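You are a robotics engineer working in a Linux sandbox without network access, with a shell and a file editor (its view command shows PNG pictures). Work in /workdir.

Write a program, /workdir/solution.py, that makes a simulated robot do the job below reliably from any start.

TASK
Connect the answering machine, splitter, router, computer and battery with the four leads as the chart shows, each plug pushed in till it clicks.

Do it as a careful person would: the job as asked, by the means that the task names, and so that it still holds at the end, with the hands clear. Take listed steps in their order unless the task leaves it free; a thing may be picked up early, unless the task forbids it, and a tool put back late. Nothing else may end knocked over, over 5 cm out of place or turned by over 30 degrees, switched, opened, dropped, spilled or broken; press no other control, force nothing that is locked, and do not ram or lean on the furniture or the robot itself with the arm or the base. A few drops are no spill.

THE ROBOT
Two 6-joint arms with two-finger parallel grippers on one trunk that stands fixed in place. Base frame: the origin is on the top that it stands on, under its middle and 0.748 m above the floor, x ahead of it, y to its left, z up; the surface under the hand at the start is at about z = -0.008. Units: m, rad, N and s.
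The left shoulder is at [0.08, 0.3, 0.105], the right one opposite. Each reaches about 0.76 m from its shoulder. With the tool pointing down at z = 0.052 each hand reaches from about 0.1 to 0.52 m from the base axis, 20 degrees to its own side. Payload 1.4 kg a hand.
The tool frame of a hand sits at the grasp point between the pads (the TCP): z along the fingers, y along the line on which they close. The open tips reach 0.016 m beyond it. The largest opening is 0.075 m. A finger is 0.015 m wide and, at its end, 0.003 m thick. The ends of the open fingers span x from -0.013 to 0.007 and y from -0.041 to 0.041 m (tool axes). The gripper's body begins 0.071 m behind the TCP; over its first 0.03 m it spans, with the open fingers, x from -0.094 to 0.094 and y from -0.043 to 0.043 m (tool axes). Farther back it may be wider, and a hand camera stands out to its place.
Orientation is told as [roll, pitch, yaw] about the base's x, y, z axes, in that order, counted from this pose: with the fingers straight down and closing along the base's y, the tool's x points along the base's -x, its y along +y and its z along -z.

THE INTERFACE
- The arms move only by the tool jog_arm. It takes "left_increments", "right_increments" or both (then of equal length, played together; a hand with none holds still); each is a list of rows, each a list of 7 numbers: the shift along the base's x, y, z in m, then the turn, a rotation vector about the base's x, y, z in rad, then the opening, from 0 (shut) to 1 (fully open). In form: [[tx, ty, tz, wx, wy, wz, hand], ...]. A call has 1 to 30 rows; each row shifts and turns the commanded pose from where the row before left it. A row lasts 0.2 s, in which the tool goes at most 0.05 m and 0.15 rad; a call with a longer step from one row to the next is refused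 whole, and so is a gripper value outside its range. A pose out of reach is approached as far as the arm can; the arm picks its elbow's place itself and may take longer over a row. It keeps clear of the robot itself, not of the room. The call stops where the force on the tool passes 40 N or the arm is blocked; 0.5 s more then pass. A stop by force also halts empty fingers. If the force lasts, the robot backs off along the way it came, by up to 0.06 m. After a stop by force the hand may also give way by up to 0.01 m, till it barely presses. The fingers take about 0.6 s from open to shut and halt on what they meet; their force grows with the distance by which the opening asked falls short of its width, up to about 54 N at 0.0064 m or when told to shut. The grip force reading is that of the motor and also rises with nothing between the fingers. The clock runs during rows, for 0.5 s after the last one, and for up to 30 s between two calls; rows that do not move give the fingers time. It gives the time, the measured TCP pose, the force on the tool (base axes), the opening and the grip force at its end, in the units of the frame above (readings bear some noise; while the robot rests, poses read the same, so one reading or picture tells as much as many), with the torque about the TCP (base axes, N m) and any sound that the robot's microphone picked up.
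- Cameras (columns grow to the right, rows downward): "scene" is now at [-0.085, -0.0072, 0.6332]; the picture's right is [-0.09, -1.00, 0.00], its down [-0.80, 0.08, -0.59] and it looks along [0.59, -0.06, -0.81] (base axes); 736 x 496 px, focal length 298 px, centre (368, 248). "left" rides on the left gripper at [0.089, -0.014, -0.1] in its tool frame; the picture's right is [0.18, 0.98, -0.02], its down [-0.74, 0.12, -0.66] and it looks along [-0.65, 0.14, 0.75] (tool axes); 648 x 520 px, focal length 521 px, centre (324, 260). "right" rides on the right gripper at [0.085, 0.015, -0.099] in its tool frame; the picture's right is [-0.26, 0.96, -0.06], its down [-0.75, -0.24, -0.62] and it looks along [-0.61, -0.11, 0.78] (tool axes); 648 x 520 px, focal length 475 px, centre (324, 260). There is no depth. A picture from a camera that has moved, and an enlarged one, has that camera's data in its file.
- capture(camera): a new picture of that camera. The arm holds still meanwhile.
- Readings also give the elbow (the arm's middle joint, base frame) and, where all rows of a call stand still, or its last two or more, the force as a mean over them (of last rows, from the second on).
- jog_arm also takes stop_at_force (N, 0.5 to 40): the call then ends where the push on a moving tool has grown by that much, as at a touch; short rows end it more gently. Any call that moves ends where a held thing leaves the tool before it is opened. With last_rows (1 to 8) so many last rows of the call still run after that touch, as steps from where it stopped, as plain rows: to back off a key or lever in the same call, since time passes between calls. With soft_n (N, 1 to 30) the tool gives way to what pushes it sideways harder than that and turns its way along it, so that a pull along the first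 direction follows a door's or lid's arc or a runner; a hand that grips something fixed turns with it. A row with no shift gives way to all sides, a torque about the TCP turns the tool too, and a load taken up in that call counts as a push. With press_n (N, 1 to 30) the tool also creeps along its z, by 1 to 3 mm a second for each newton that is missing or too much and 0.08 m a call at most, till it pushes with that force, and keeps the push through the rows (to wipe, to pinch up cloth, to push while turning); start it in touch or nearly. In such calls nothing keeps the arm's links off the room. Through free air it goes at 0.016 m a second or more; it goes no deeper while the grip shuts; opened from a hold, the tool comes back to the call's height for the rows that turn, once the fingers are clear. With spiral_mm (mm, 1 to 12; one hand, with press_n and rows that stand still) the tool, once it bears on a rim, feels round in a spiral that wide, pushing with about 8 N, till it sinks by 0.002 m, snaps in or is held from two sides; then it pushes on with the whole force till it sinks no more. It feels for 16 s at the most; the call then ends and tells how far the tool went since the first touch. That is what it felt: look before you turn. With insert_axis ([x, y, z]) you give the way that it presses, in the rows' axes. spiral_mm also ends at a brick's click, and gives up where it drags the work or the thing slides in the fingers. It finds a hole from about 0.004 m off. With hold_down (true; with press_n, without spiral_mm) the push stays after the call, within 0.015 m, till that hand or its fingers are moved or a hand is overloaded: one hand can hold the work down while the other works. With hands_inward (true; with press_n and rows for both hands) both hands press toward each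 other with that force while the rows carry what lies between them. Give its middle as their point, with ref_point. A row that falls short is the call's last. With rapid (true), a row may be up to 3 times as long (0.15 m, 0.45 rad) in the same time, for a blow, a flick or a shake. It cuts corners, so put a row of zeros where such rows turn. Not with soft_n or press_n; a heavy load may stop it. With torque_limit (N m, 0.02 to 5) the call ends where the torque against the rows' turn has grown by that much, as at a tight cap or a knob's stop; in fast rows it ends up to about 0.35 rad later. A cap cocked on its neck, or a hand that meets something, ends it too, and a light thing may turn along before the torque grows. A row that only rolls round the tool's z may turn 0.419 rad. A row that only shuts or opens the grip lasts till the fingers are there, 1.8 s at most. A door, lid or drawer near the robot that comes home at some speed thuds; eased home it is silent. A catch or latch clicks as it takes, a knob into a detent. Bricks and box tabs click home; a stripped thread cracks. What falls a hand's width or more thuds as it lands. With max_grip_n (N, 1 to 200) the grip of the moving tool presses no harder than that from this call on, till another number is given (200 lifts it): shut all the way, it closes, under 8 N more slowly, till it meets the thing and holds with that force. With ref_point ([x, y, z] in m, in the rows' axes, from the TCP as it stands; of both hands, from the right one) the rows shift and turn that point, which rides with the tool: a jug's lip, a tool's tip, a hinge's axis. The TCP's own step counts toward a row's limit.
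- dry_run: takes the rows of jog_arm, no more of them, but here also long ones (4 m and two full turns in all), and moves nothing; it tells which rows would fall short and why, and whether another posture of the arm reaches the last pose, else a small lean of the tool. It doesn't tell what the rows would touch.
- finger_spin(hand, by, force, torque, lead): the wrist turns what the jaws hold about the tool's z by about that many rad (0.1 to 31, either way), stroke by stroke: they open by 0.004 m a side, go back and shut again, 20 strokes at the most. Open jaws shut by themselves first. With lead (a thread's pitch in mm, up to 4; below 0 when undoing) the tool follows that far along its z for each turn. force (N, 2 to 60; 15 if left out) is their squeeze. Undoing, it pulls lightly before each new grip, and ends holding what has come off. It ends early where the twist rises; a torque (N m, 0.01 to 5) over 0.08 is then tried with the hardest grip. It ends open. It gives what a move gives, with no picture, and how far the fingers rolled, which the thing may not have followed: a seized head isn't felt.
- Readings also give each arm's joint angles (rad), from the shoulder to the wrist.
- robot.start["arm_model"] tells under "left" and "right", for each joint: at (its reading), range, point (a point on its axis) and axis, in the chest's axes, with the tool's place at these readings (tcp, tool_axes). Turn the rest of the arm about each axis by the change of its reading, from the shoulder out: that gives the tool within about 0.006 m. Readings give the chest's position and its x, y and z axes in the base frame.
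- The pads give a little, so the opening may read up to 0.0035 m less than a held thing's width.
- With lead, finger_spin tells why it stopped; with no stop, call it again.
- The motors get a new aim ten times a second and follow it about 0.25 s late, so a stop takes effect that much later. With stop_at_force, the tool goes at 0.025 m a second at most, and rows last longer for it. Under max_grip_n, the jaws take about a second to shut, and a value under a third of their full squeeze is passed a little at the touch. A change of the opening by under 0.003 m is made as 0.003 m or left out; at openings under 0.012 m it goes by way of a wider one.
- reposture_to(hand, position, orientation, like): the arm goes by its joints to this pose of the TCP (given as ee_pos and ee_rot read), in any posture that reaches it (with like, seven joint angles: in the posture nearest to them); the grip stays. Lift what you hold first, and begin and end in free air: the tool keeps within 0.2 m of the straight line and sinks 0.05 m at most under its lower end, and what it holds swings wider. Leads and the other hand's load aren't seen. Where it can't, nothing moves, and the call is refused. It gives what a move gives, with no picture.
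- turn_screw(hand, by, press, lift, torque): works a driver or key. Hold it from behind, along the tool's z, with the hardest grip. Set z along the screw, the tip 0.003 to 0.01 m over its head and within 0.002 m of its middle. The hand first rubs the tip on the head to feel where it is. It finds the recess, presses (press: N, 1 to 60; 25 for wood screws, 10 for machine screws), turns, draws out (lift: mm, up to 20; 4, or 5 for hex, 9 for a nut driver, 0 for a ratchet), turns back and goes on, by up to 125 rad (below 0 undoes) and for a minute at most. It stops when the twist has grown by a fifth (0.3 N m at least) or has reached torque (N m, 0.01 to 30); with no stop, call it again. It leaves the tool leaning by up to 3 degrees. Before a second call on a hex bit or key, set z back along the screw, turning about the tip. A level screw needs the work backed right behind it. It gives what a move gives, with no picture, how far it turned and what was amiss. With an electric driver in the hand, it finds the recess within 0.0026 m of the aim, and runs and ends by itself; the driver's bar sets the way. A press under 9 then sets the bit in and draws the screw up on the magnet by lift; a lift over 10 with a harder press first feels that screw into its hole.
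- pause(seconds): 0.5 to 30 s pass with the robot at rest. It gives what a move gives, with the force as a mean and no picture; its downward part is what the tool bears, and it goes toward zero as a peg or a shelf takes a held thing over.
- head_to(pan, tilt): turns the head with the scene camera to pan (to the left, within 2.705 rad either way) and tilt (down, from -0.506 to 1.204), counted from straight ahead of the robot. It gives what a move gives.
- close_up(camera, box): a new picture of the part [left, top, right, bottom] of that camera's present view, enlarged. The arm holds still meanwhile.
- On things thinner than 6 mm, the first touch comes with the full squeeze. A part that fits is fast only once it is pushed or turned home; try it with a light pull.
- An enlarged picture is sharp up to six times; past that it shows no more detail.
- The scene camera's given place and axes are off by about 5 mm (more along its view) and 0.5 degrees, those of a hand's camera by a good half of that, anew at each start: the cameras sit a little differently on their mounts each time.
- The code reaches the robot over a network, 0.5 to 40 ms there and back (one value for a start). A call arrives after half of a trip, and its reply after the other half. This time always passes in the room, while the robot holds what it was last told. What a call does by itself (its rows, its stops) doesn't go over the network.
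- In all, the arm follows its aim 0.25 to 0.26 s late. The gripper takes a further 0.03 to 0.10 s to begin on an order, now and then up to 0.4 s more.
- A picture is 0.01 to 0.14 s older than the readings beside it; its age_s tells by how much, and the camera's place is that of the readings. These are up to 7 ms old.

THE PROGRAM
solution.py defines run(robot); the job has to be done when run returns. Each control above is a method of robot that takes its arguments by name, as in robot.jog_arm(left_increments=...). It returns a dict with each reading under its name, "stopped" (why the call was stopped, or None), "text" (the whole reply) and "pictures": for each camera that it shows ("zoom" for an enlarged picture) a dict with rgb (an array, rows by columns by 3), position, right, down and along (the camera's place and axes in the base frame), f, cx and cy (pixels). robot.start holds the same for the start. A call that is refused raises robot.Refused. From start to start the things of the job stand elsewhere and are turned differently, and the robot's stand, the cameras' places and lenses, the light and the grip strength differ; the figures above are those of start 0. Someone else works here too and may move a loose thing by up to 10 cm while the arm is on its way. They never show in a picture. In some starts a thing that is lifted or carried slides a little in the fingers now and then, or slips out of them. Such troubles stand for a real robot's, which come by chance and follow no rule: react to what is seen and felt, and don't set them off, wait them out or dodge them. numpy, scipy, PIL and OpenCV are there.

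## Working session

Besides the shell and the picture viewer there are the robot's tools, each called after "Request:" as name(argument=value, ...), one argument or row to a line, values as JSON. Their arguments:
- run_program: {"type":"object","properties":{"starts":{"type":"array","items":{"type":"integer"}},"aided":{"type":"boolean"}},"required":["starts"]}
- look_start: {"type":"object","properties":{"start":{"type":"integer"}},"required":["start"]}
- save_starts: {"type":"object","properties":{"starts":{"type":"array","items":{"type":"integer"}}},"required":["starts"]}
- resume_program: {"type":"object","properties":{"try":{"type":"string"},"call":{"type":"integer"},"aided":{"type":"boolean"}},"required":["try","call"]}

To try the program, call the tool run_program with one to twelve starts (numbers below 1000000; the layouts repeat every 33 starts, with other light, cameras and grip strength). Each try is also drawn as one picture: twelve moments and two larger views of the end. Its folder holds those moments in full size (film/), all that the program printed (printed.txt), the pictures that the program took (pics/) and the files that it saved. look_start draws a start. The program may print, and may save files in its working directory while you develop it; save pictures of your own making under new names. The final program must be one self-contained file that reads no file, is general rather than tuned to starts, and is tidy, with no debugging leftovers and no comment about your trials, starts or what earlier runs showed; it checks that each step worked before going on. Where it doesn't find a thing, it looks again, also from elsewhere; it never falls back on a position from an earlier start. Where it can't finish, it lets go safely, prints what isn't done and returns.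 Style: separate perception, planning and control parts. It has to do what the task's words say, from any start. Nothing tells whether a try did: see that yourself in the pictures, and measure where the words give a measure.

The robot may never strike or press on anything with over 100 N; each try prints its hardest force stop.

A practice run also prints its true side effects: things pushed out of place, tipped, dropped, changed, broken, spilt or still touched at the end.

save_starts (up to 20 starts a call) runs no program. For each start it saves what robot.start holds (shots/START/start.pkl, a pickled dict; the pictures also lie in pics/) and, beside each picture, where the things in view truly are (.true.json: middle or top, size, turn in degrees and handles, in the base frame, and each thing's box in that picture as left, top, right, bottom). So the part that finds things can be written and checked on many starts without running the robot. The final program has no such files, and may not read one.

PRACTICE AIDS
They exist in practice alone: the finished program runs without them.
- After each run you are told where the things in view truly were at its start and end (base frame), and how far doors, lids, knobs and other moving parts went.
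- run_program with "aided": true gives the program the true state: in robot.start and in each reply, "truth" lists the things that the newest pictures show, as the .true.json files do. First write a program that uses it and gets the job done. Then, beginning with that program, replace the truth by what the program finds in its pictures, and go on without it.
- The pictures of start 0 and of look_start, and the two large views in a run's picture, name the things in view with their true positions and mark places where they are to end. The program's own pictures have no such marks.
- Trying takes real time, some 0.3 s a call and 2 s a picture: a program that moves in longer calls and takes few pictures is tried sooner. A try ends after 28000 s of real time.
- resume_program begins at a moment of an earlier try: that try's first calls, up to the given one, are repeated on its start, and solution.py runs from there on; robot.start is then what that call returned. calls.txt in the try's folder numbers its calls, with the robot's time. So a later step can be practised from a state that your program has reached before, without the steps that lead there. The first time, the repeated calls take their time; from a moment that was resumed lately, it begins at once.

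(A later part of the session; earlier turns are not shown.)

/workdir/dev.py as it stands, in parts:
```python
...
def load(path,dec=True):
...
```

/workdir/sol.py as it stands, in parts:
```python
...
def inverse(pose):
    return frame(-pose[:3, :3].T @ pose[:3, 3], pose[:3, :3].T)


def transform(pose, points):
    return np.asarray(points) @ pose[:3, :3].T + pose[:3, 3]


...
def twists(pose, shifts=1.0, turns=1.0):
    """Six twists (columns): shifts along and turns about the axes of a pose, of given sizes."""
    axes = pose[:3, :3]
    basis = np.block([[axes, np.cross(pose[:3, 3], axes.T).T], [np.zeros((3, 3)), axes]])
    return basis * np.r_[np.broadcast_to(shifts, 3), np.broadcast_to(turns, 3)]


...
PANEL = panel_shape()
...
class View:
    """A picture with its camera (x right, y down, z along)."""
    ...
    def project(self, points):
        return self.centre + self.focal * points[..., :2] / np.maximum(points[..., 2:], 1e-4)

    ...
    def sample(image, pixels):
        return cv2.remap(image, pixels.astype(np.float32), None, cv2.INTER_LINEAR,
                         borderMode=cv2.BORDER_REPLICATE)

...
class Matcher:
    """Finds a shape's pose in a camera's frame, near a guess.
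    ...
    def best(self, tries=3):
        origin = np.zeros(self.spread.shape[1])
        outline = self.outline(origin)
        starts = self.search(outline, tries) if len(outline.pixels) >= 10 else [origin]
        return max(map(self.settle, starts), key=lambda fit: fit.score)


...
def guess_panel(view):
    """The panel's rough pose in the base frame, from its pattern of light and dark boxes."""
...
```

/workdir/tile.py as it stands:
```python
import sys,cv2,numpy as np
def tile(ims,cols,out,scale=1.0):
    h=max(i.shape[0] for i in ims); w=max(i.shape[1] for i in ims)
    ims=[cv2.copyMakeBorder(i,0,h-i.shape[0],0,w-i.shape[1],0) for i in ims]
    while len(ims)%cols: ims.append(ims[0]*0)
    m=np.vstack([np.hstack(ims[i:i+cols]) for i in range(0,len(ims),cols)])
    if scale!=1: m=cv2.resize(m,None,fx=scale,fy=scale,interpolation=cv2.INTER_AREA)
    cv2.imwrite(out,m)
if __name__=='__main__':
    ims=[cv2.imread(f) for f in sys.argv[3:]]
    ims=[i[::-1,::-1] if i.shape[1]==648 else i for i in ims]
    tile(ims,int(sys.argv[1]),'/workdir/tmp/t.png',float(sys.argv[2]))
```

Request:
run_program(
  starts=[1,2,6,9,12,13,21,22,23,25,26,32],
  aided=true,
)

```text
start 1: the program ran to its end; ended at 17 s after 19 calls; force stops 0; side effects: none; picture: runs/011_start1/film.png
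truly, at the start (base frame, m): white phone lead middle [0.246, 0.409, 0.002]; white phone plug middle [0.335, 0.426, 0.006], turned -109.0 degrees; white phone plug middle [0.33, 0.366, 0.006], turned -87.0 degrees; grey phone lead middle [0.252, 0.247, 0.002]; grey phone plug middle [0.338, 0.289, 0.006], turned -108.0 degrees; grey phone plug middle [0.341, 0.169, 0.006], turned -100.0 degrees; yellow network lead middle [0.217, 0.02, 0.002]; yellow network plug middle [0.313, 0.073, 0.006], turned -95.0 degrees; yellow network plug middle [0.303, -0.047, 0.006], turned -95.0 degrees; black power lead middle [0.13, 0.009, 0.003]; black power plug middle [0.249, -0.003, 0.006], turned -148.0 degrees; black power plug middle [0.124, -0.118, 0.006], turned -151.0 degrees; wiring chart middle [0.665, 0.143, 0.159], turned -101.0 degrees
truly, at the end (base frame, m): white phone lead middle [0.246, 0.409, 0.002]; white phone plug middle [0.335, 0.426, 0.006], turned -109.0 degrees; white phone plug middle [0.33, 0.366, 0.006], turned -87.0 degrees; grey phone lead middle [0.252, 0.247, 0.002]; grey phone plug middle [0.338, 0.289, 0.006], turned -108.0 degrees; grey phone plug middle [0.341, 0.169, 0.006], turned -100.0 degrees; yellow network lead middle [0.217, 0.02, 0.002]; yellow network plug middle [0.313, 0.073, 0.006], turned -95.0 degrees; yellow network plug middle [0.303, -0.047, 0.006], turned -95.0 degrees; black power lead middle [0.13, 0.009, 0.003]; black power plug middle [0.249, -0.003, 0.006], turned -148.0 degrees; black power plug middle [0.124, -0.118, 0.006], turned -151.0 degrees

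start 2: the program ran to its end; ended at 17 s after 19 calls; force stops 0; side effects: none; picture: runs/011_start2/film.png
truly, at the start (base frame, m): white phone lead middle [0.206, 0.24, -0.004]; white phone plug middle [0.233, 0.339, -0.001], turned -56.0 degrees; white phone plug middle [0.349, 0.193, -0.001], turned -100.0 degrees; grey phone lead middle [0.247, 0.1, -0.004]; grey phone plug middle [0.346, 0.15, -0.001], turned -70.0 degrees; grey phone plug middle [0.321, 0.03, -0.001], turned -119.0 degrees; yellow network lead middle [0.222, 0.029, -0.003]; yellow network plug middle [0.299, 0.096, -0.001], turned -86.0 degrees; yellow network plug middle [0.321, -0.007, -0.001], turned -72.0 degrees; black power lead middle [0.203, -0.153, -0.004]; black power plug middle [0.275, -0.146, -0.001], turned -131.0 degrees; black power plug middle [0.294, -0.195, -0.001], turned -92.0 degrees; wiring chart middle [0.655, -0.054, 0.154], turned -91.0 degrees
truly, at the end (base frame, m): white phone lead middle [0.206, 0.24, -0.004]; white phone plug middle [0.233, 0.339, -0.001], turned -56.0 degrees; white phone plug middle [0.349, 0.193, -0.001], turned -100.0 degrees; grey phone lead middle [0.247, 0.1, -0.004]; grey phone plug middle [0.346, 0.15, -0.001], turned -70.0 degrees; grey phone plug middle [0.321, 0.03, -0.001], turned -119.0 degrees; yellow network lead middle [0.222, 0.029, -0.003]; yellow network plug middle [0.299, 0.096, -0.001], turned -86.0 degrees; yellow network plug middle [0.321, -0.007, -0.001], turned -72.0 degrees; black power lead middle [0.203, -0.153, -0.004]; black power plug middle [0.275, -0.146, -0.001], turned -131.0 degrees; black power plug middle [0.294, -0.195, -0.001], turned -92.0 degrees

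start 6: the program ran to its end; ended at 16 s after 19 calls; force stops 0; side effects: none; picture: runs/011_start6/film.png
truly, at the start (base frame, m): white phone lead middle [0.217, 0.219, -0.004]; white phone plug middle [0.278, 0.332, -0.002], turned -54.0 degrees; white phone plug middle [0.329, 0.128, -0.001], turned -116.0 degrees; grey phone lead middle [0.215, 0.105, -0.004]; grey phone plug middle [0.297, 0.098, -0.001], turned -132.0 degrees; grey phone plug middle [0.293, 0.054, -0.002], turned -93.0 degrees; yellow network lead middle [0.228, -0.175, -0.005]; yellow network plug middle [0.343, -0.179, -0.002], turned -97.0 degrees; yellow network plug middle [0.262, -0.174, -0.002], turned -43.0 degrees; black power lead middle [0.232, -0.366, -0.005]; black power plug middle [0.329, -0.325, -0.002], turned -100.0 degrees; black power plug middle [0.296, -0.386, -0.002], turned -56.0 degrees; wiring chart middle [0.666, -0.068, 0.156], turned -82.0 degrees
truly, at the end (base frame, m): white phone lead middle [0.217, 0.219, -0.004]; white phone plug middle [0.278, 0.332, -0.002], turned -54.0 degrees; white phone plug middle [0.329, 0.128, -0.001], turned -116.0 degrees; grey phone lead middle [0.215, 0.105, -0.004]; grey phone plug middle [0.297, 0.098, -0.001], turned -132.0 degrees; grey phone plug middle [0.293, 0.054, -0.002], turned -93.0 degrees; yellow network lead middle [0.228, -0.175, -0.005]; yellow network plug middle [0.343, -0.179, -0.002], turned -97.0 degrees; yellow network plug middle [0.262, -0.174, -0.002], turned -43.0 degrees; black power lead middle [0.232, -0.366, -0.005]; black power plug middle [0.329, -0.325, -0.002], turned -100.0 degrees; black power plug middle [0.296, -0.386, -0.002], turned -56.0 degrees

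start 9: the program ran to its end; ended at 17 s after 19 calls; force stops 0; side effects: none; picture: runs/011_start9/film.png
truly, at the start (base frame, m): white phone lead middle [0.264, 0.589, -0.002]; white phone plug middle [0.36, 0.583, 0.002], turned -143.0 degrees; grey phone lead middle [0.213, 0.262, -0.002]; grey phone plug middle [0.255, 0.346, 0.002], turned -81.0 degrees; grey phone plug middle [0.35, 0.208, 0.002], turned -89.0 degrees; yellow network lead middle [0.217, 0.111, -0.002]; yellow network plug middle [0.293, 0.111, 0.002], turned -148.0 degrees; yellow network plug middle [0.294, 0.027, 0.002], turned -117.0 degrees; black power lead middle [0.124, -0.082, -0.002]; black power plug middle [0.202, -0.123, 0.002], turned -171.0 degrees; black power plug middle [0.113, -0.206, 0.002], turned -163.0 degrees; wiring chart middle [0.629, 0.116, 0.152], turned -92.0 degrees
truly, at the end (base frame, m): white phone lead middle [0.264, 0.589, -0.002]; white phone plug middle [0.311, 0.49, 0.002], turned -119.0 degrees; grey phone lead middle [0.213, 0.262, -0.002]; grey phone plug middle [0.255, 0.346, 0.002], turned -81.0 degrees; grey phone plug middle [0.35, 0.208, 0.002], turned -89.0 degrees; yellow network lead middle [0.217, 0.111, -0.002]; yellow network plug middle [0.293, 0.111, 0.002], turned -148.0 degrees; yellow network plug middle [0.294, 0.027, 0.002], turned -117.0 degrees; black power lead middle [0.124, -0.082, -0.002]; black power plug middle [0.202, -0.123, 0.002], turned -171.0 degrees; black power plug middle [0.113, -0.206, 0.002], turned -163.0 degrees

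start 12: the program ran to its end; ended at 17 s after 19 calls; force stops 0; side effects: none; picture: runs/011_start12/film.png
truly, at the start (base frame, m): white phone lead middle [0.183, 0.504, 0.002]; white phone plug middle [0.281, 0.567, 0.006], turned -91.0 degrees; white phone plug middle [0.258, 0.389, 0.006], turned -126.0 degrees; grey phone lead middle [0.155, 0.089, 0.006]; grey phone plug middle [0.24, 0.17, 0.006], turned -109.0 degrees; grey phone plug middle [0.233, -0.025, 0.011], turned -99.0 degrees; yellow network lead middle [0.214, 0.016, 0.004]; yellow network plug middle [0.321, 0.033, 0.006], turned -113.0 degrees; yellow network plug middle [0.273, -0.077, 0.006], turned -115.0 degrees; black power lead middle [0.232, -0.258, 0.002]; black power plug middle [0.31, -0.234, 0.006], turned -110.0 degrees; black power plug middle [0.318, -0.299, 0.006], turned -104.0 degrees; wiring chart middle [0.648, 0.135, 0.168], turned -85.0 degrees
truly, at the end (base frame, m): white phone lead middle [0.183, 0.504, 0.002]; white phone plug middle [0.258, 0.389, 0.006], turned -126.0 degrees; grey phone lead middle [0.155, 0.089, 0.006]; grey phone plug middle [0.24, 0.17, 0.006], turned -109.0 degrees; grey phone plug middle [0.233, -0.025, 0.011], turned -99.0 degrees; yellow network lead middle [0.214, 0.016, 0.004]; yellow network plug middle [0.321, 0.033, 0.006], turned -113.0 degrees; yellow network plug middle [0.273, -0.077, 0.006], turned -115.0 degrees; black power lead middle [0.232, -0.258, 0.002]; black power plug middle [0.31, -0.234, 0.006], turned -110.0 degrees; black power plug middle [0.318, -0.299, 0.006], turned -104.0 degrees

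start 13: the program crashed; ended at 7 s after 6 calls; force stops 0; side effects: none; picture: runs/011_start13/film.png
truly, at the start (base frame, m): white phone lead middle [0.16, 0.035, 0.003]; white phone plug middle [0.183, 0.142, 0.006], turned -45.0 degrees; white phone plug middle [0.267, 0.057, 0.006], turned -45.0 degrees; grey phone lead middle [0.201, -0.037, 0.004]; grey phone plug middle [0.302, 0.008, 0.006], turned -100.0 degrees; grey phone plug middle [0.282, -0.11, 0.006], turned -99.0 degrees; yellow network lead middle [0.206, -0.29, 0.003]; yellow network plug middle [0.353, -0.239, 0.006], turned -75.0 degrees; black power lead middle [0.202, -0.336, 0.002]; black power plug middle [0.317, -0.286, 0.006], turned -93.0 degrees; wiring chart middle [0.652, -0.186, 0.167], turned -84.0 degrees
truly, at the end (base frame, m): white phone lead middle [0.16, 0.035, 0.003]; white phone plug middle [0.183, 0.142, 0.006], turned -45.0 degrees; white phone plug middle [0.267, 0.057, 0.006], turned -45.0 degrees; grey phone lead middle [0.201, -0.037, 0.004]; grey phone plug middle [0.302, 0.008, 0.006], turned -100.0 degrees; grey phone plug middle [0.282, -0.11, 0.006], turned -99.0 degrees; yellow network lead middle [0.206, -0.29, 0.003]; yellow network plug middle [0.353, -0.239, 0.006], turned -75.0 degrees; black power lead middle [0.202, -0.336, 0.002]; black power plug middle [0.317, -0.286, 0.006], turned -93.0 degrees; wiring chart middle [0.652, -0.186, 0.167], turned -84.0 degrees
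Traceback (most recent call last):
  File "solution.py", line 4, in run
    rec,link,arms,P,truth=begin(robot)
                          ~~~~~^^^^^^^
  File "/workdir/e1.py", line 7, in begin
    a.move(tool_pose([0.25,0.3*a.side,0.11],0.0,0)); a.grip(0.045); a.find_fingers(); a.move(a.mid,a.park)
                                                                                      ~~~~~~^^^^^^^^^^^^^^
  File "/workdir/sol.py", line 727, in move
    raise Setback(f"the {self.hand} arm was stopped: {reply['stopped']}")
sol.Setback: the left arm was stopped: stopped in row 16 (left hand): the arm was blocked (forearm on something outside); the commanded pose is now the measured one

start 21: the program ran to its end; ended at 17 s after 19 calls; force stops 0; side effects: none; picture: runs/011_start21/film.png
truly, at the start (base frame, m): white phone lead middle [0.157, -0.012, -0.006]; white phone plug middle [0.178, 0.078, -0.003], turned -42.0 degrees; white phone plug middle [0.213, 0.049, -0.003], turned 10.0 degrees; grey phone lead middle [0.247, -0.211, -0.006]; grey phone plug middle [0.241, -0.139, -0.003], turned -47.0 degrees; grey phone plug middle [0.348, -0.134, -0.003], turned -27.0 degrees; yellow network lead middle [0.353, -0.331, -0.004]; yellow network plug middle [0.389, -0.227, -0.003], turned -44.0 degrees; yellow network plug middle [0.455, -0.31, -0.002], turned -39.0 degrees; black power lead middle [0.398, -0.445, -0.006]; black power plug middle [0.458, -0.351, -0.003], turned -58.0 degrees; black power plug middle [0.51, -0.511, -0.003], turned -108.0 degrees; wiring chart middle [0.596, 0.088, 0.149], turned -54.0 degrees
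truly, at the end (base frame, m): white phone lead middle [0.157, -0.012, -0.006]; white phone plug middle [0.178, 0.078, -0.003], turned -42.0 degrees; white phone plug middle [0.213, 0.049, -0.003], turned 10.0 degrees; grey phone lead middle [0.247, -0.211, -0.006]; grey phone plug middle [0.241, -0.139, -0.003], turned -47.0 degrees; grey phone plug middle [0.348, -0.134, -0.003], turned -27.0 degrees; yellow network lead middle [0.353, -0.331, -0.004]; yellow network plug middle [0.389, -0.227, -0.003], turned -44.0 degrees; yellow network plug middle [0.455, -0.31, -0.002], turned -39.0 degrees; black power lead middle [0.398, -0.445, -0.006]; black power plug middle [0.458, -0.351, -0.003], turned -58.0 degrees; black power plug middle [0.51, -0.511, -0.003], turned -108.0 degrees

start 22: the program ran to its end; ended at 18 s after 19 calls; force stops 0; side effects: none; picture: runs/011_start22/film.png
truly, at the start (base frame, m): white phone lead middle [0.014, 0.565, -0.003]; white phone plug middle [0.107, 0.62, 0.0], turned -113.0 degrees; white phone plug middle [0.098, 0.494, 0.0], turned -102.0 degrees; grey phone lead middle [0.221, 0.495, -0.003]; yellow network lead middle [0.225, 0.161, -0.003]; yellow network plug middle [0.234, 0.27, 0.0], turned -43.0 degrees; yellow network plug middle [0.344, 0.19, 0.0], turned -36.0 degrees; black power lead middle [0.216, 0.033, -0.003]; black power plug middle [0.322, 0.023, 0.0], turned -113.0 degrees; black power plug middle [0.266, -0.041, 0.0], turned -114.0 degrees; wiring chart middle [0.618, 0.353, 0.161], turned -81.0 degrees
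truly, at the end (base frame, m): white phone lead middle [0.014, 0.565, -0.003]; white phone plug middle [0.107, 0.62, 0.0], turned -113.0 degrees; white phone plug middle [0.098, 0.494, 0.0], turned -102.0 degrees; grey phone lead middle [0.221, 0.495, -0.003]; grey phone plug middle [0.311, 0.516, 0.0], turned -132.0 degrees; grey phone plug middle [0.297, 0.427, 0.0], turned -94.0 degrees; yellow network lead middle [0.225, 0.161, -0.003]; yellow network plug middle [0.234, 0.27, 0.0], turned -43.0 degrees; yellow network plug middle [0.344, 0.19, 0.0], turned -36.0 degrees; black power lead middle [0.216, 0.033, -0.003]; black power plug middle [0.322, 0.023, 0.0], turned -113.0 degrees; black power plug middle [0.266, -0.041, 0.0], turned -114.0 degrees

start 23: the program ran to its end; ended at 17 s after 19 calls; force stops 0; side effects: none; picture: runs/011_start23/film.png
truly, at the start (base frame, m): white phone lead middle [0.218, 0.241, -0.004]; white phone plug middle [0.252, 0.39, 0.0], turned -27.0 degrees; white phone plug middle [0.319, 0.2, 0.0], turned -46.0 degrees; grey phone lead middle [0.231, 0.031, -0.002]; grey phone plug middle [0.339, 0.108, 0.0], turned -67.0 degrees; grey phone plug middle [0.288, 0.009, 0.0], turned -49.0 degrees; yellow network lead middle [0.183, -0.092, -0.002]; yellow network plug middle [0.252, 0.014, 0.0], turned -58.0 degrees; yellow network plug middle [0.251, -0.094, 0.0], turned -31.0 degrees; black power lead middle [0.297, -0.457, -0.004]; black power plug middle [0.337, -0.351, 0.0], turned -28.0 degrees; black power plug middle [0.359, -0.425, 0.0], turned -21.0 degrees; wiring chart middle [0.656, 0.004, 0.159], turned -90.0 degrees
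truly, at the end (base frame, m): white phone lead middle [0.218, 0.241, -0.004]; white phone plug middle [0.252, 0.39, 0.0], turned -27.0 degrees; white phone plug middle [0.319, 0.2, 0.0], turned -46.0 degrees; grey phone lead middle [0.231, 0.031, -0.002]; grey phone plug middle [0.339, 0.108, 0.0], turned -67.0 degrees; grey phone plug middle [0.288, 0.009, 0.0], turned -49.0 degrees; yellow network lead middle [0.183, -0.092, -0.002]; yellow network plug middle [0.252, 0.014, 0.0], turned -58.0 degrees; yellow network plug middle [0.251, -0.094, 0.0], turned -31.0 degrees; black power lead middle [0.297, -0.457, -0.004]; black power plug middle [0.337, -0.351, 0.0], turned -28.0 degrees; black power plug middle [0.359, -0.425, 0.0], turned -21.0 degrees

start 25: the program ran to its end; ended at 17 s after 19 calls; force stops 0; side effects: none; picture: runs/011_start25/film.png
truly, at the start (base frame, m): white phone lead middle [0.152, 0.413, -0.002]; white phone plug middle [0.236, 0.537, 0.001], turned -45.0 degrees; white phone plug middle [0.238, 0.324, 0.001], turned -101.0 degrees; grey phone lead middle [0.285, 0.26, -0.002]; grey phone plug middle [0.376, 0.312, 0.001], turned -124.0 degrees; grey phone plug middle [0.329, 0.106, 0.001], turned -155.0 degrees; yellow network lead middle [0.226, -0.024, -0.002]; yellow network plug middle [0.358, -0.026, 0.001], turned -100.0 degrees; yellow network plug middle [0.256, -0.041, 0.001], turned -59.0 degrees; black power lead middle [0.282, -0.271, -0.002]; black power plug middle [0.335, -0.145, 0.001], turned -34.0 degrees; black power plug middle [0.347, -0.268, 0.001], turned -25.0 degrees; wiring chart middle [0.654, 0.051, 0.153], turned -94.0 degrees
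truly, at the end (base frame, m): white phone lead middle [0.152, 0.413, -0.002]; white phone plug middle [0.238, 0.324, 0.001], turned -101.0 degrees; grey phone lead middle [0.285, 0.26, -0.002]; grey phone plug middle [0.376, 0.312, 0.001], turned -124.0 degrees; grey phone plug middle [0.329, 0.106, 0.001], turned -155.0 degrees; yellow network lead middle [0.226, -0.024, -0.002]; yellow network plug middle [0.358, -0.026, 0.001], turned -100.0 degrees; yellow network plug middle [0.256, -0.041, 0.001], turned -59.0 degrees; black power lead middle [0.282, -0.271, -0.002]; black power plug middle [0.335, -0.145, 0.001], turned -34.0 degrees; black power plug middle [0.347, -0.268, 0.001], turned -25.0 degrees

start 26: the program ran to its end; ended at 17 s after 19 calls; force stops 0; side effects: none; picture: runs/011_start26/film.png
truly, at the start (base frame, m): white phone lead middle [0.211, 0.417, -0.005]; white phone plug middle [0.286, 0.364, -0.001], turned -77.0 degrees; grey phone lead middle [0.247, 0.211, -0.004]; grey phone plug middle [0.333, 0.193, -0.001], turned -145.0 degrees; grey phone plug middle [0.286, 0.155, 0.0], turned -105.0 degrees; yellow network lead middle [0.213, 0.065, -0.004]; yellow network plug middle [0.329, 0.144, -0.001], turned -74.0 degrees; yellow network plug middle [0.279, -0.023, -0.001], turned -105.0 degrees; black power lead middle [0.251, -0.301, -0.005]; black power plug middle [0.331, -0.233, -0.001], turned -91.0 degrees; black power plug middle [0.349, -0.369, -0.001], turned -92.0 degrees; wiring chart middle [0.652, 0.154, 0.156], turned -90.0 degrees
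truly, at the end (base frame, m): white phone lead middle [0.211, 0.417, -0.005]; white phone plug middle [0.31, 0.487, -0.001], turned -87.0 degrees; white phone plug middle [0.286, 0.364, -0.001], turned -77.0 degrees; grey phone lead middle [0.247, 0.211, -0.004]; grey phone plug middle [0.333, 0.193, -0.001], turned -145.0 degrees; grey phone plug middle [0.286, 0.155, 0.0], turned -105.0 degrees; yellow network lead middle [0.213, 0.065, -0.004]; yellow network plug middle [0.329, 0.144, -0.001], turned -74.0 degrees; yellow network plug middle [0.279, -0.023, -0.001], turned -105.0 degrees; black power lead middle [0.251, -0.301, -0.005]; black power plug middle [0.331, -0.233, -0.001], turned -91.0 degrees; black power plug middle [0.349, -0.369, -0.001], turned -92.0 degrees

start 32: the program ran to its end; ended at 17 s after 19 calls; force stops 0; side effects: none; picture: runs/011_start32/film.png
truly, at the start (base frame, m): white phone lead middle [0.221, 0.257, -0.006]; white phone plug middle [0.273, 0.283, -0.003], turned -121.0 degrees; white phone plug middle [0.336, 0.178, -0.003], turned -111.0 degrees; grey phone lead middle [0.181, -0.026, -0.005]; grey phone plug middle [0.267, 0.057, -0.002], turned -74.0 degrees; grey phone plug middle [0.278, -0.103, -0.003], turned -106.0 degrees; yellow network lead middle [0.241, 0.018, -0.006]; yellow network plug middle [0.31, 0.068, -0.003], turned -104.0 degrees; yellow network plug middle [0.349, -0.06, -0.003], turned -102.0 degrees; black power lead middle [0.241, -0.408, -0.006]; black power plug middle [0.308, -0.303, -0.003], turned -66.0 degrees; wiring chart middle [0.65, -0.004, 0.159], turned -87.0 degrees
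truly, at the end (base frame, m): white phone lead middle [0.221, 0.257, -0.006]; white phone plug middle [0.273, 0.283, -0.003], turned -121.0 degrees; white phone plug middle [0.336, 0.178, -0.003], turned -111.0 degrees; grey phone lead middle [0.181, -0.026, -0.005]; grey phone plug middle [0.267, 0.057, -0.002], turned -74.0 degrees; grey phone plug middle [0.278, -0.103, -0.003], turned -106.0 degrees; yellow network lead middle [0.241, 0.018, -0.006]; yellow network plug middle [0.31, 0.068, -0.003], turned -104.0 degrees; yellow network plug middle [0.349, -0.06, -0.003], turned -102.0 degrees; black power lead middle [0.241, -0.408, -0.006]; black power plug middle [0.308, -0.303, -0.003], turned -66.0 degrees; black power plug middle [0.344, -0.47, -0.003], turned -65.0 degrees
```

```bash
cd /workdir && cat runs/011_start13/log.txt | cut -c1-200; python3 - <<'E'
import cv2,glob
from tile import tile
f=cv2.imread('runs/011_start13/film.png'); cv2.imwrite('tmp/t.png',f[600:])
ims=[cv2.resize(cv2.imread(glob.glob(f'shots/{s}/pics/*scene.png')[0]),None,fx=.42,fy=.42,interpolation=cv2.INTER_AREA) for s in range(33)]
for s,i in enumerate(ims): cv2.putText(i,str(s),(3,14),0,.5,(0,0,255),2)
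tile(ims,6,'tmp/t2.png')
E
```

```text
 #3 1.7 l d[-148.     3.3   -3.7] [250.1 300.4 109.8] [-0.1  0.2 -0. ] F [ 2.1 -0.2  0.7] op 75.0 0.0  
 #4 2.9 l d[0. 0. 0.] [249.8 300.6 109.9] [ 0.   0.  -0.1] F [-0.5 -0.6  0.1] op 45.0 0.1  
  fit#5 grip sup 0.84 n 256 off [-1.5  0.5 -0.1  3.7 -0.3 -2.2]
 #6 7.2 l d[-199.8  299.4   40.1] [ 85.2 542.8 152.3] [ -1.2 -21.1  84.4] F [ 0.9 -0.7  0.3] op 45.0 0.2  {'stopped': 'stopped in row 16 (left hand): the arm was blocked (forearm on something outside)
```

View /workdir/tmp/t.png

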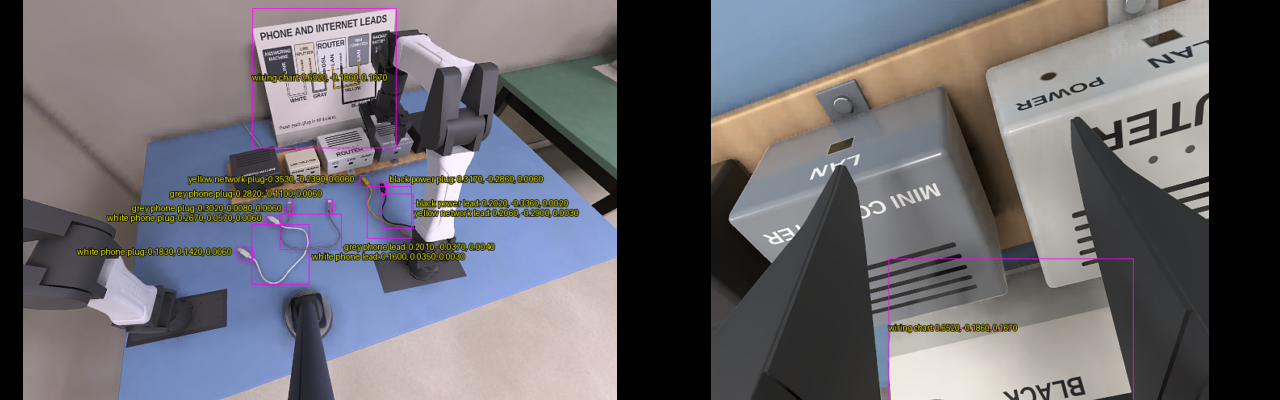

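View /workdir/tmp/t2.png

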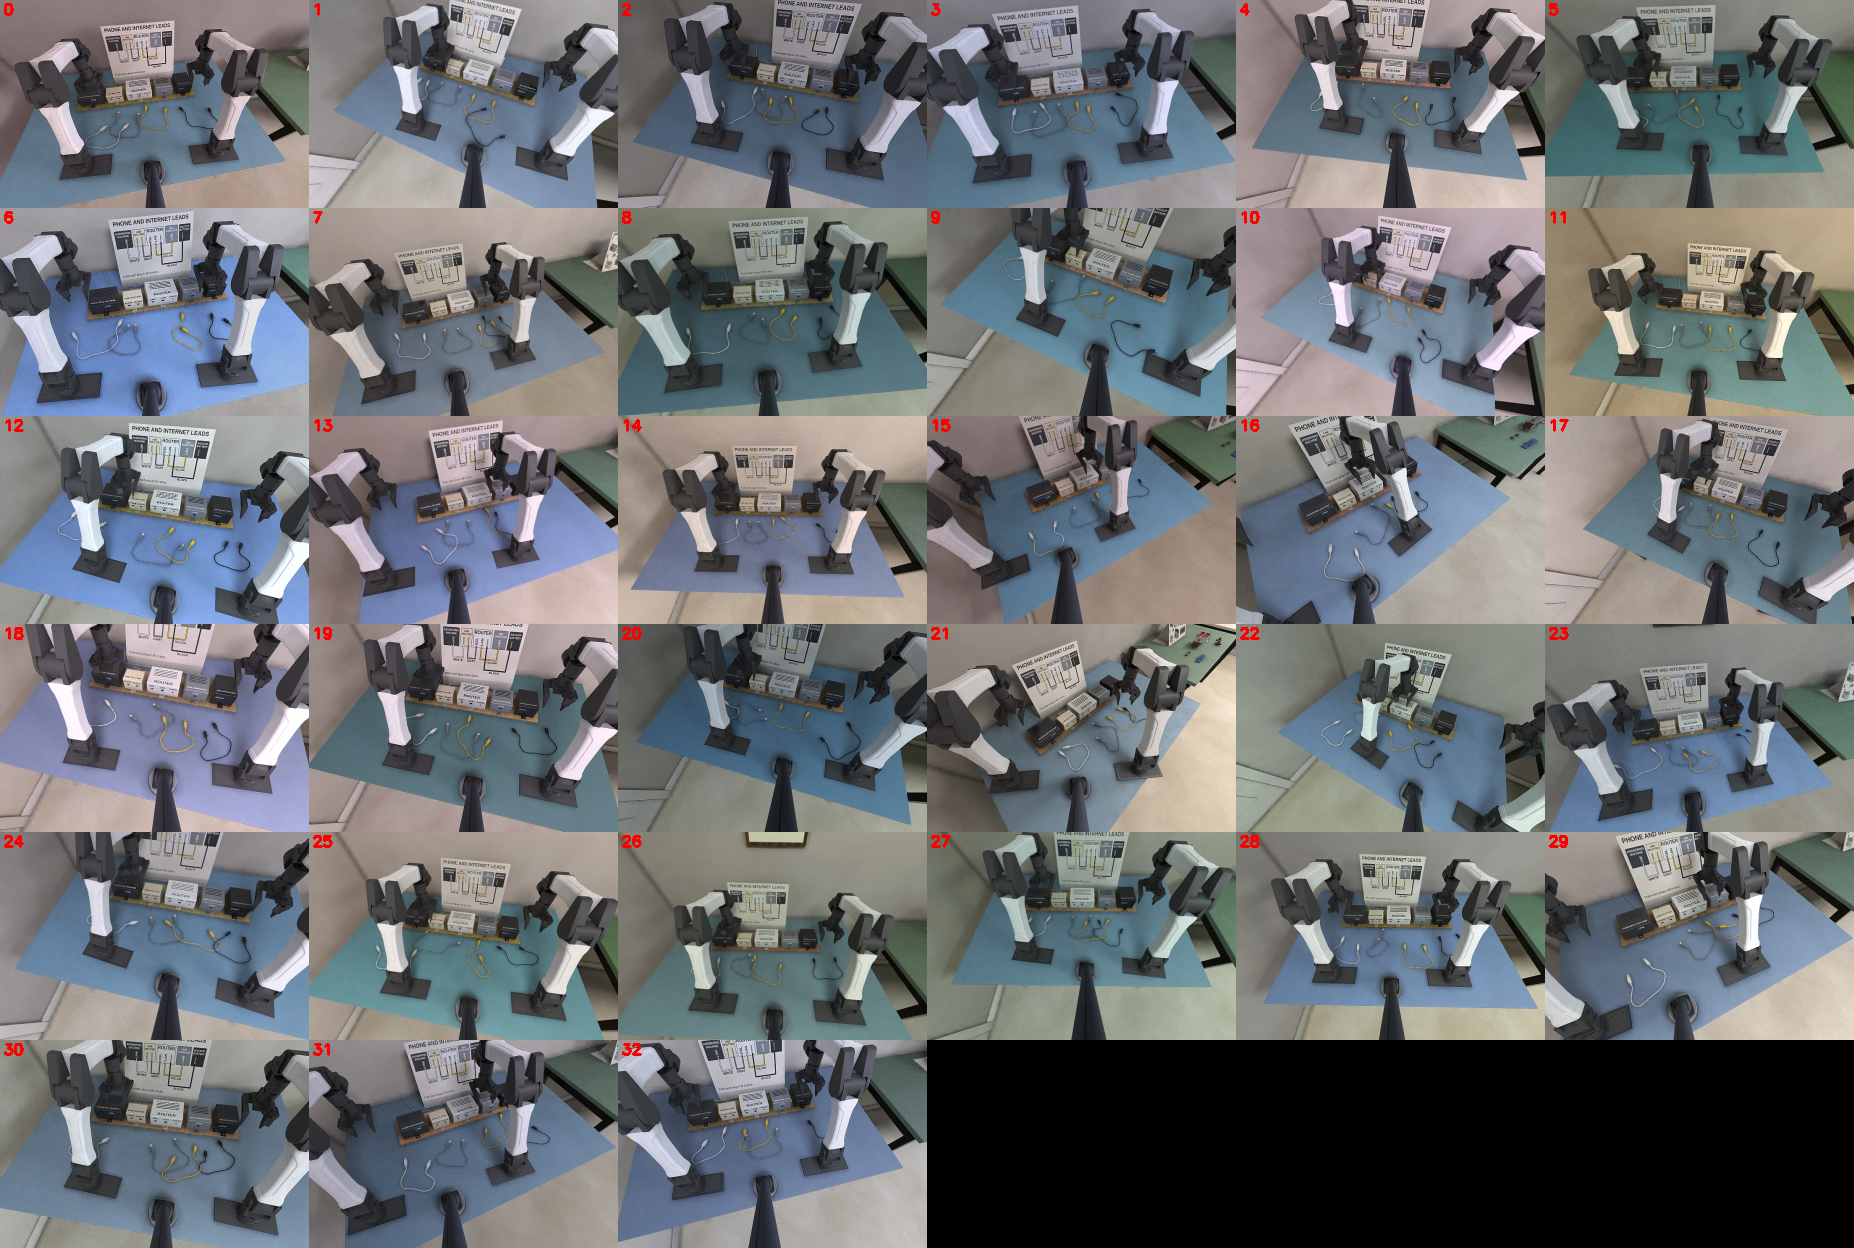

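```bash
cd /workdir && cat > tmp/mos.py <<'E'
import sys; sys.path.insert(0,'/workdir')
from sol import *; import pickle,dev,glob
from tile import tile
D={}
for run in sorted(glob.glob('runs/011_*'))+['runs/006_start7','runs/006_start8','runs/005_start0']:
    R=dev.load(run); sc=[r for n,k,r in R if n=='capture' and k['camera']=='scene']
    if not sc: continue
    v=View(sc[-1]['pictures']['scene'])
    G=inverse(v.stated)@guess_panel(v); f=Matcher(v,PANEL,G,twists(G,0.008,(.01,.01,.02))).best()
    zs=[r['pictures']['zoom'] for n,k,r in R if n=='close_up' and k['camera']=='scene']
    s=int(run.split('start')[1]); D[s]=(sc[-1]['pictures']['scene'],f.pose,zs,sc[-1]['truth'])
    print(s,(v.stated@f.pose)[:3,3].round(4),Rotation.from_matrix((v.stated@f.pose)[:3,:3]).as_euler('xyz',degrees=True).round(2),min(t['centre'][2] for t in sc[-1]['truth'] if 'plug' in t['name'])-.006,round(f.support,2),round(v.focal),[(round(z['f']),round(z['cx'])) for z in zs][:2])
pickle.dump(D,open('tmp/mos.pkl','wb'))
E
python3 tmp/mos.py; cat > tmp/mos2.py <<'E'
import sys; sys.path.insert(0,'/workdir')
from sol import *; import pickle
from tile import tile
D=pickle.load(open('tmp/mos.pkl','rb')); ims=[]
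for s,(sc,F,zs,T) in D.items():
    X,Y=np.meshgrid(np.arange(0.05,-0.3,-.001),np.arange(.5,-.5,-.001),indexing='ij'); pts=transform(F,np.dstack([X,Y,X*0+.006]))
    acc=0;W=1e-9
    for z in zs:
        v=View(z); px=v.project(pts); w=np.clip(np.minimum(px,v.size-1-px).min(-1),0,30)[...,None]
        acc=acc+w*v.sample(v.rgb,px); W=W+w
    im=(acc/W).astype('u1')[:,:,::-1].copy(); cv2.putText(im,str(s),(3,14),0,.5,(0,0,255),2); ims.append(im)
tile(ims[:8],2,'tmp/t.png'); tile(ims[8:],2,'tmp/t2.png')
E
python3 tmp/mos2.py
```

```text
1 [ 0.4097  0.1095 -0.0024] [ 0.14  0.36 -6.19] 0.0 0.69 304 [(1093, 59), (1092, 538)]
12 [ 0.4186  0.1127 -0.0049] [0.19 0.07 3.99] 0.0 0.78 353 [(1272, 11), (1268, 548)]
2 [ 0.4143  0.0182 -0.0005] [-0.38  0.09 -2.54] -0.007 0.75 330 [(1188, -114), (1188, 404)]
21 [ 0.4255 -0.0833 -0.0103] [-0.18  0.21 38.86] -0.009000000000000001 0.76 298 [(1068, -86), (1068, 198)]
22 [ 0.3857  0.298  -0.0062] [-0.24 -0.1   5.97] -0.006 0.67 282 [(1011, 320), (1012, 760)]
23 [ 0.42   -0.0371 -0.0022] [ 0.14 -0.01  1.79] -0.006 0.65 282 [(1016, -116), (1016, 318)]
25 [ 0.4098  0.1134 -0.0046] [ 0.28  0.39 -2.17] -0.005 0.72 307 [(1108, 58), (1103, 538)]
26 [ 0.4065  0.092  -0.0141] [0.28 0.39 1.96] -0.007 0.71 280 [(1004, 57), (1005, 487)]
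32 [ 0.4036  0.0103 -0.0149] [0.24 0.41 3.75] -0.009000000000000001 0.76 314 [(1129, -97), (1134, 379)]
6 [ 0.4312 -0.0832 -0.009 ] [-0.25 -0.04  5.94] -0.008 0.8 372 [(1337, -330), (1337, 215)]
9 [ 0.4114  0.1446 -0.0037] [ 0.24 -0.15 -1.66] -0.004 0.73 343 [(1234, 73), (1232, 607)]
7 [ 0.3975 -0.1162 -0.0049] [-0.29  0.35  3.42] -0.004 0.72 288 [(1400, 657), (1394, 232)]
8 [ 0.4108 -0.0488 -0.0089] [-0.12  0.37 -2.91] -0.005 0.72 337 [(1402, 711), (1402, 283)]
0 [ 0.4186  0.0499 -0.0075] [0.09 0.02 4.51] -0.008 0.49 298 [(1783, 1139), (1786, 772)]
```

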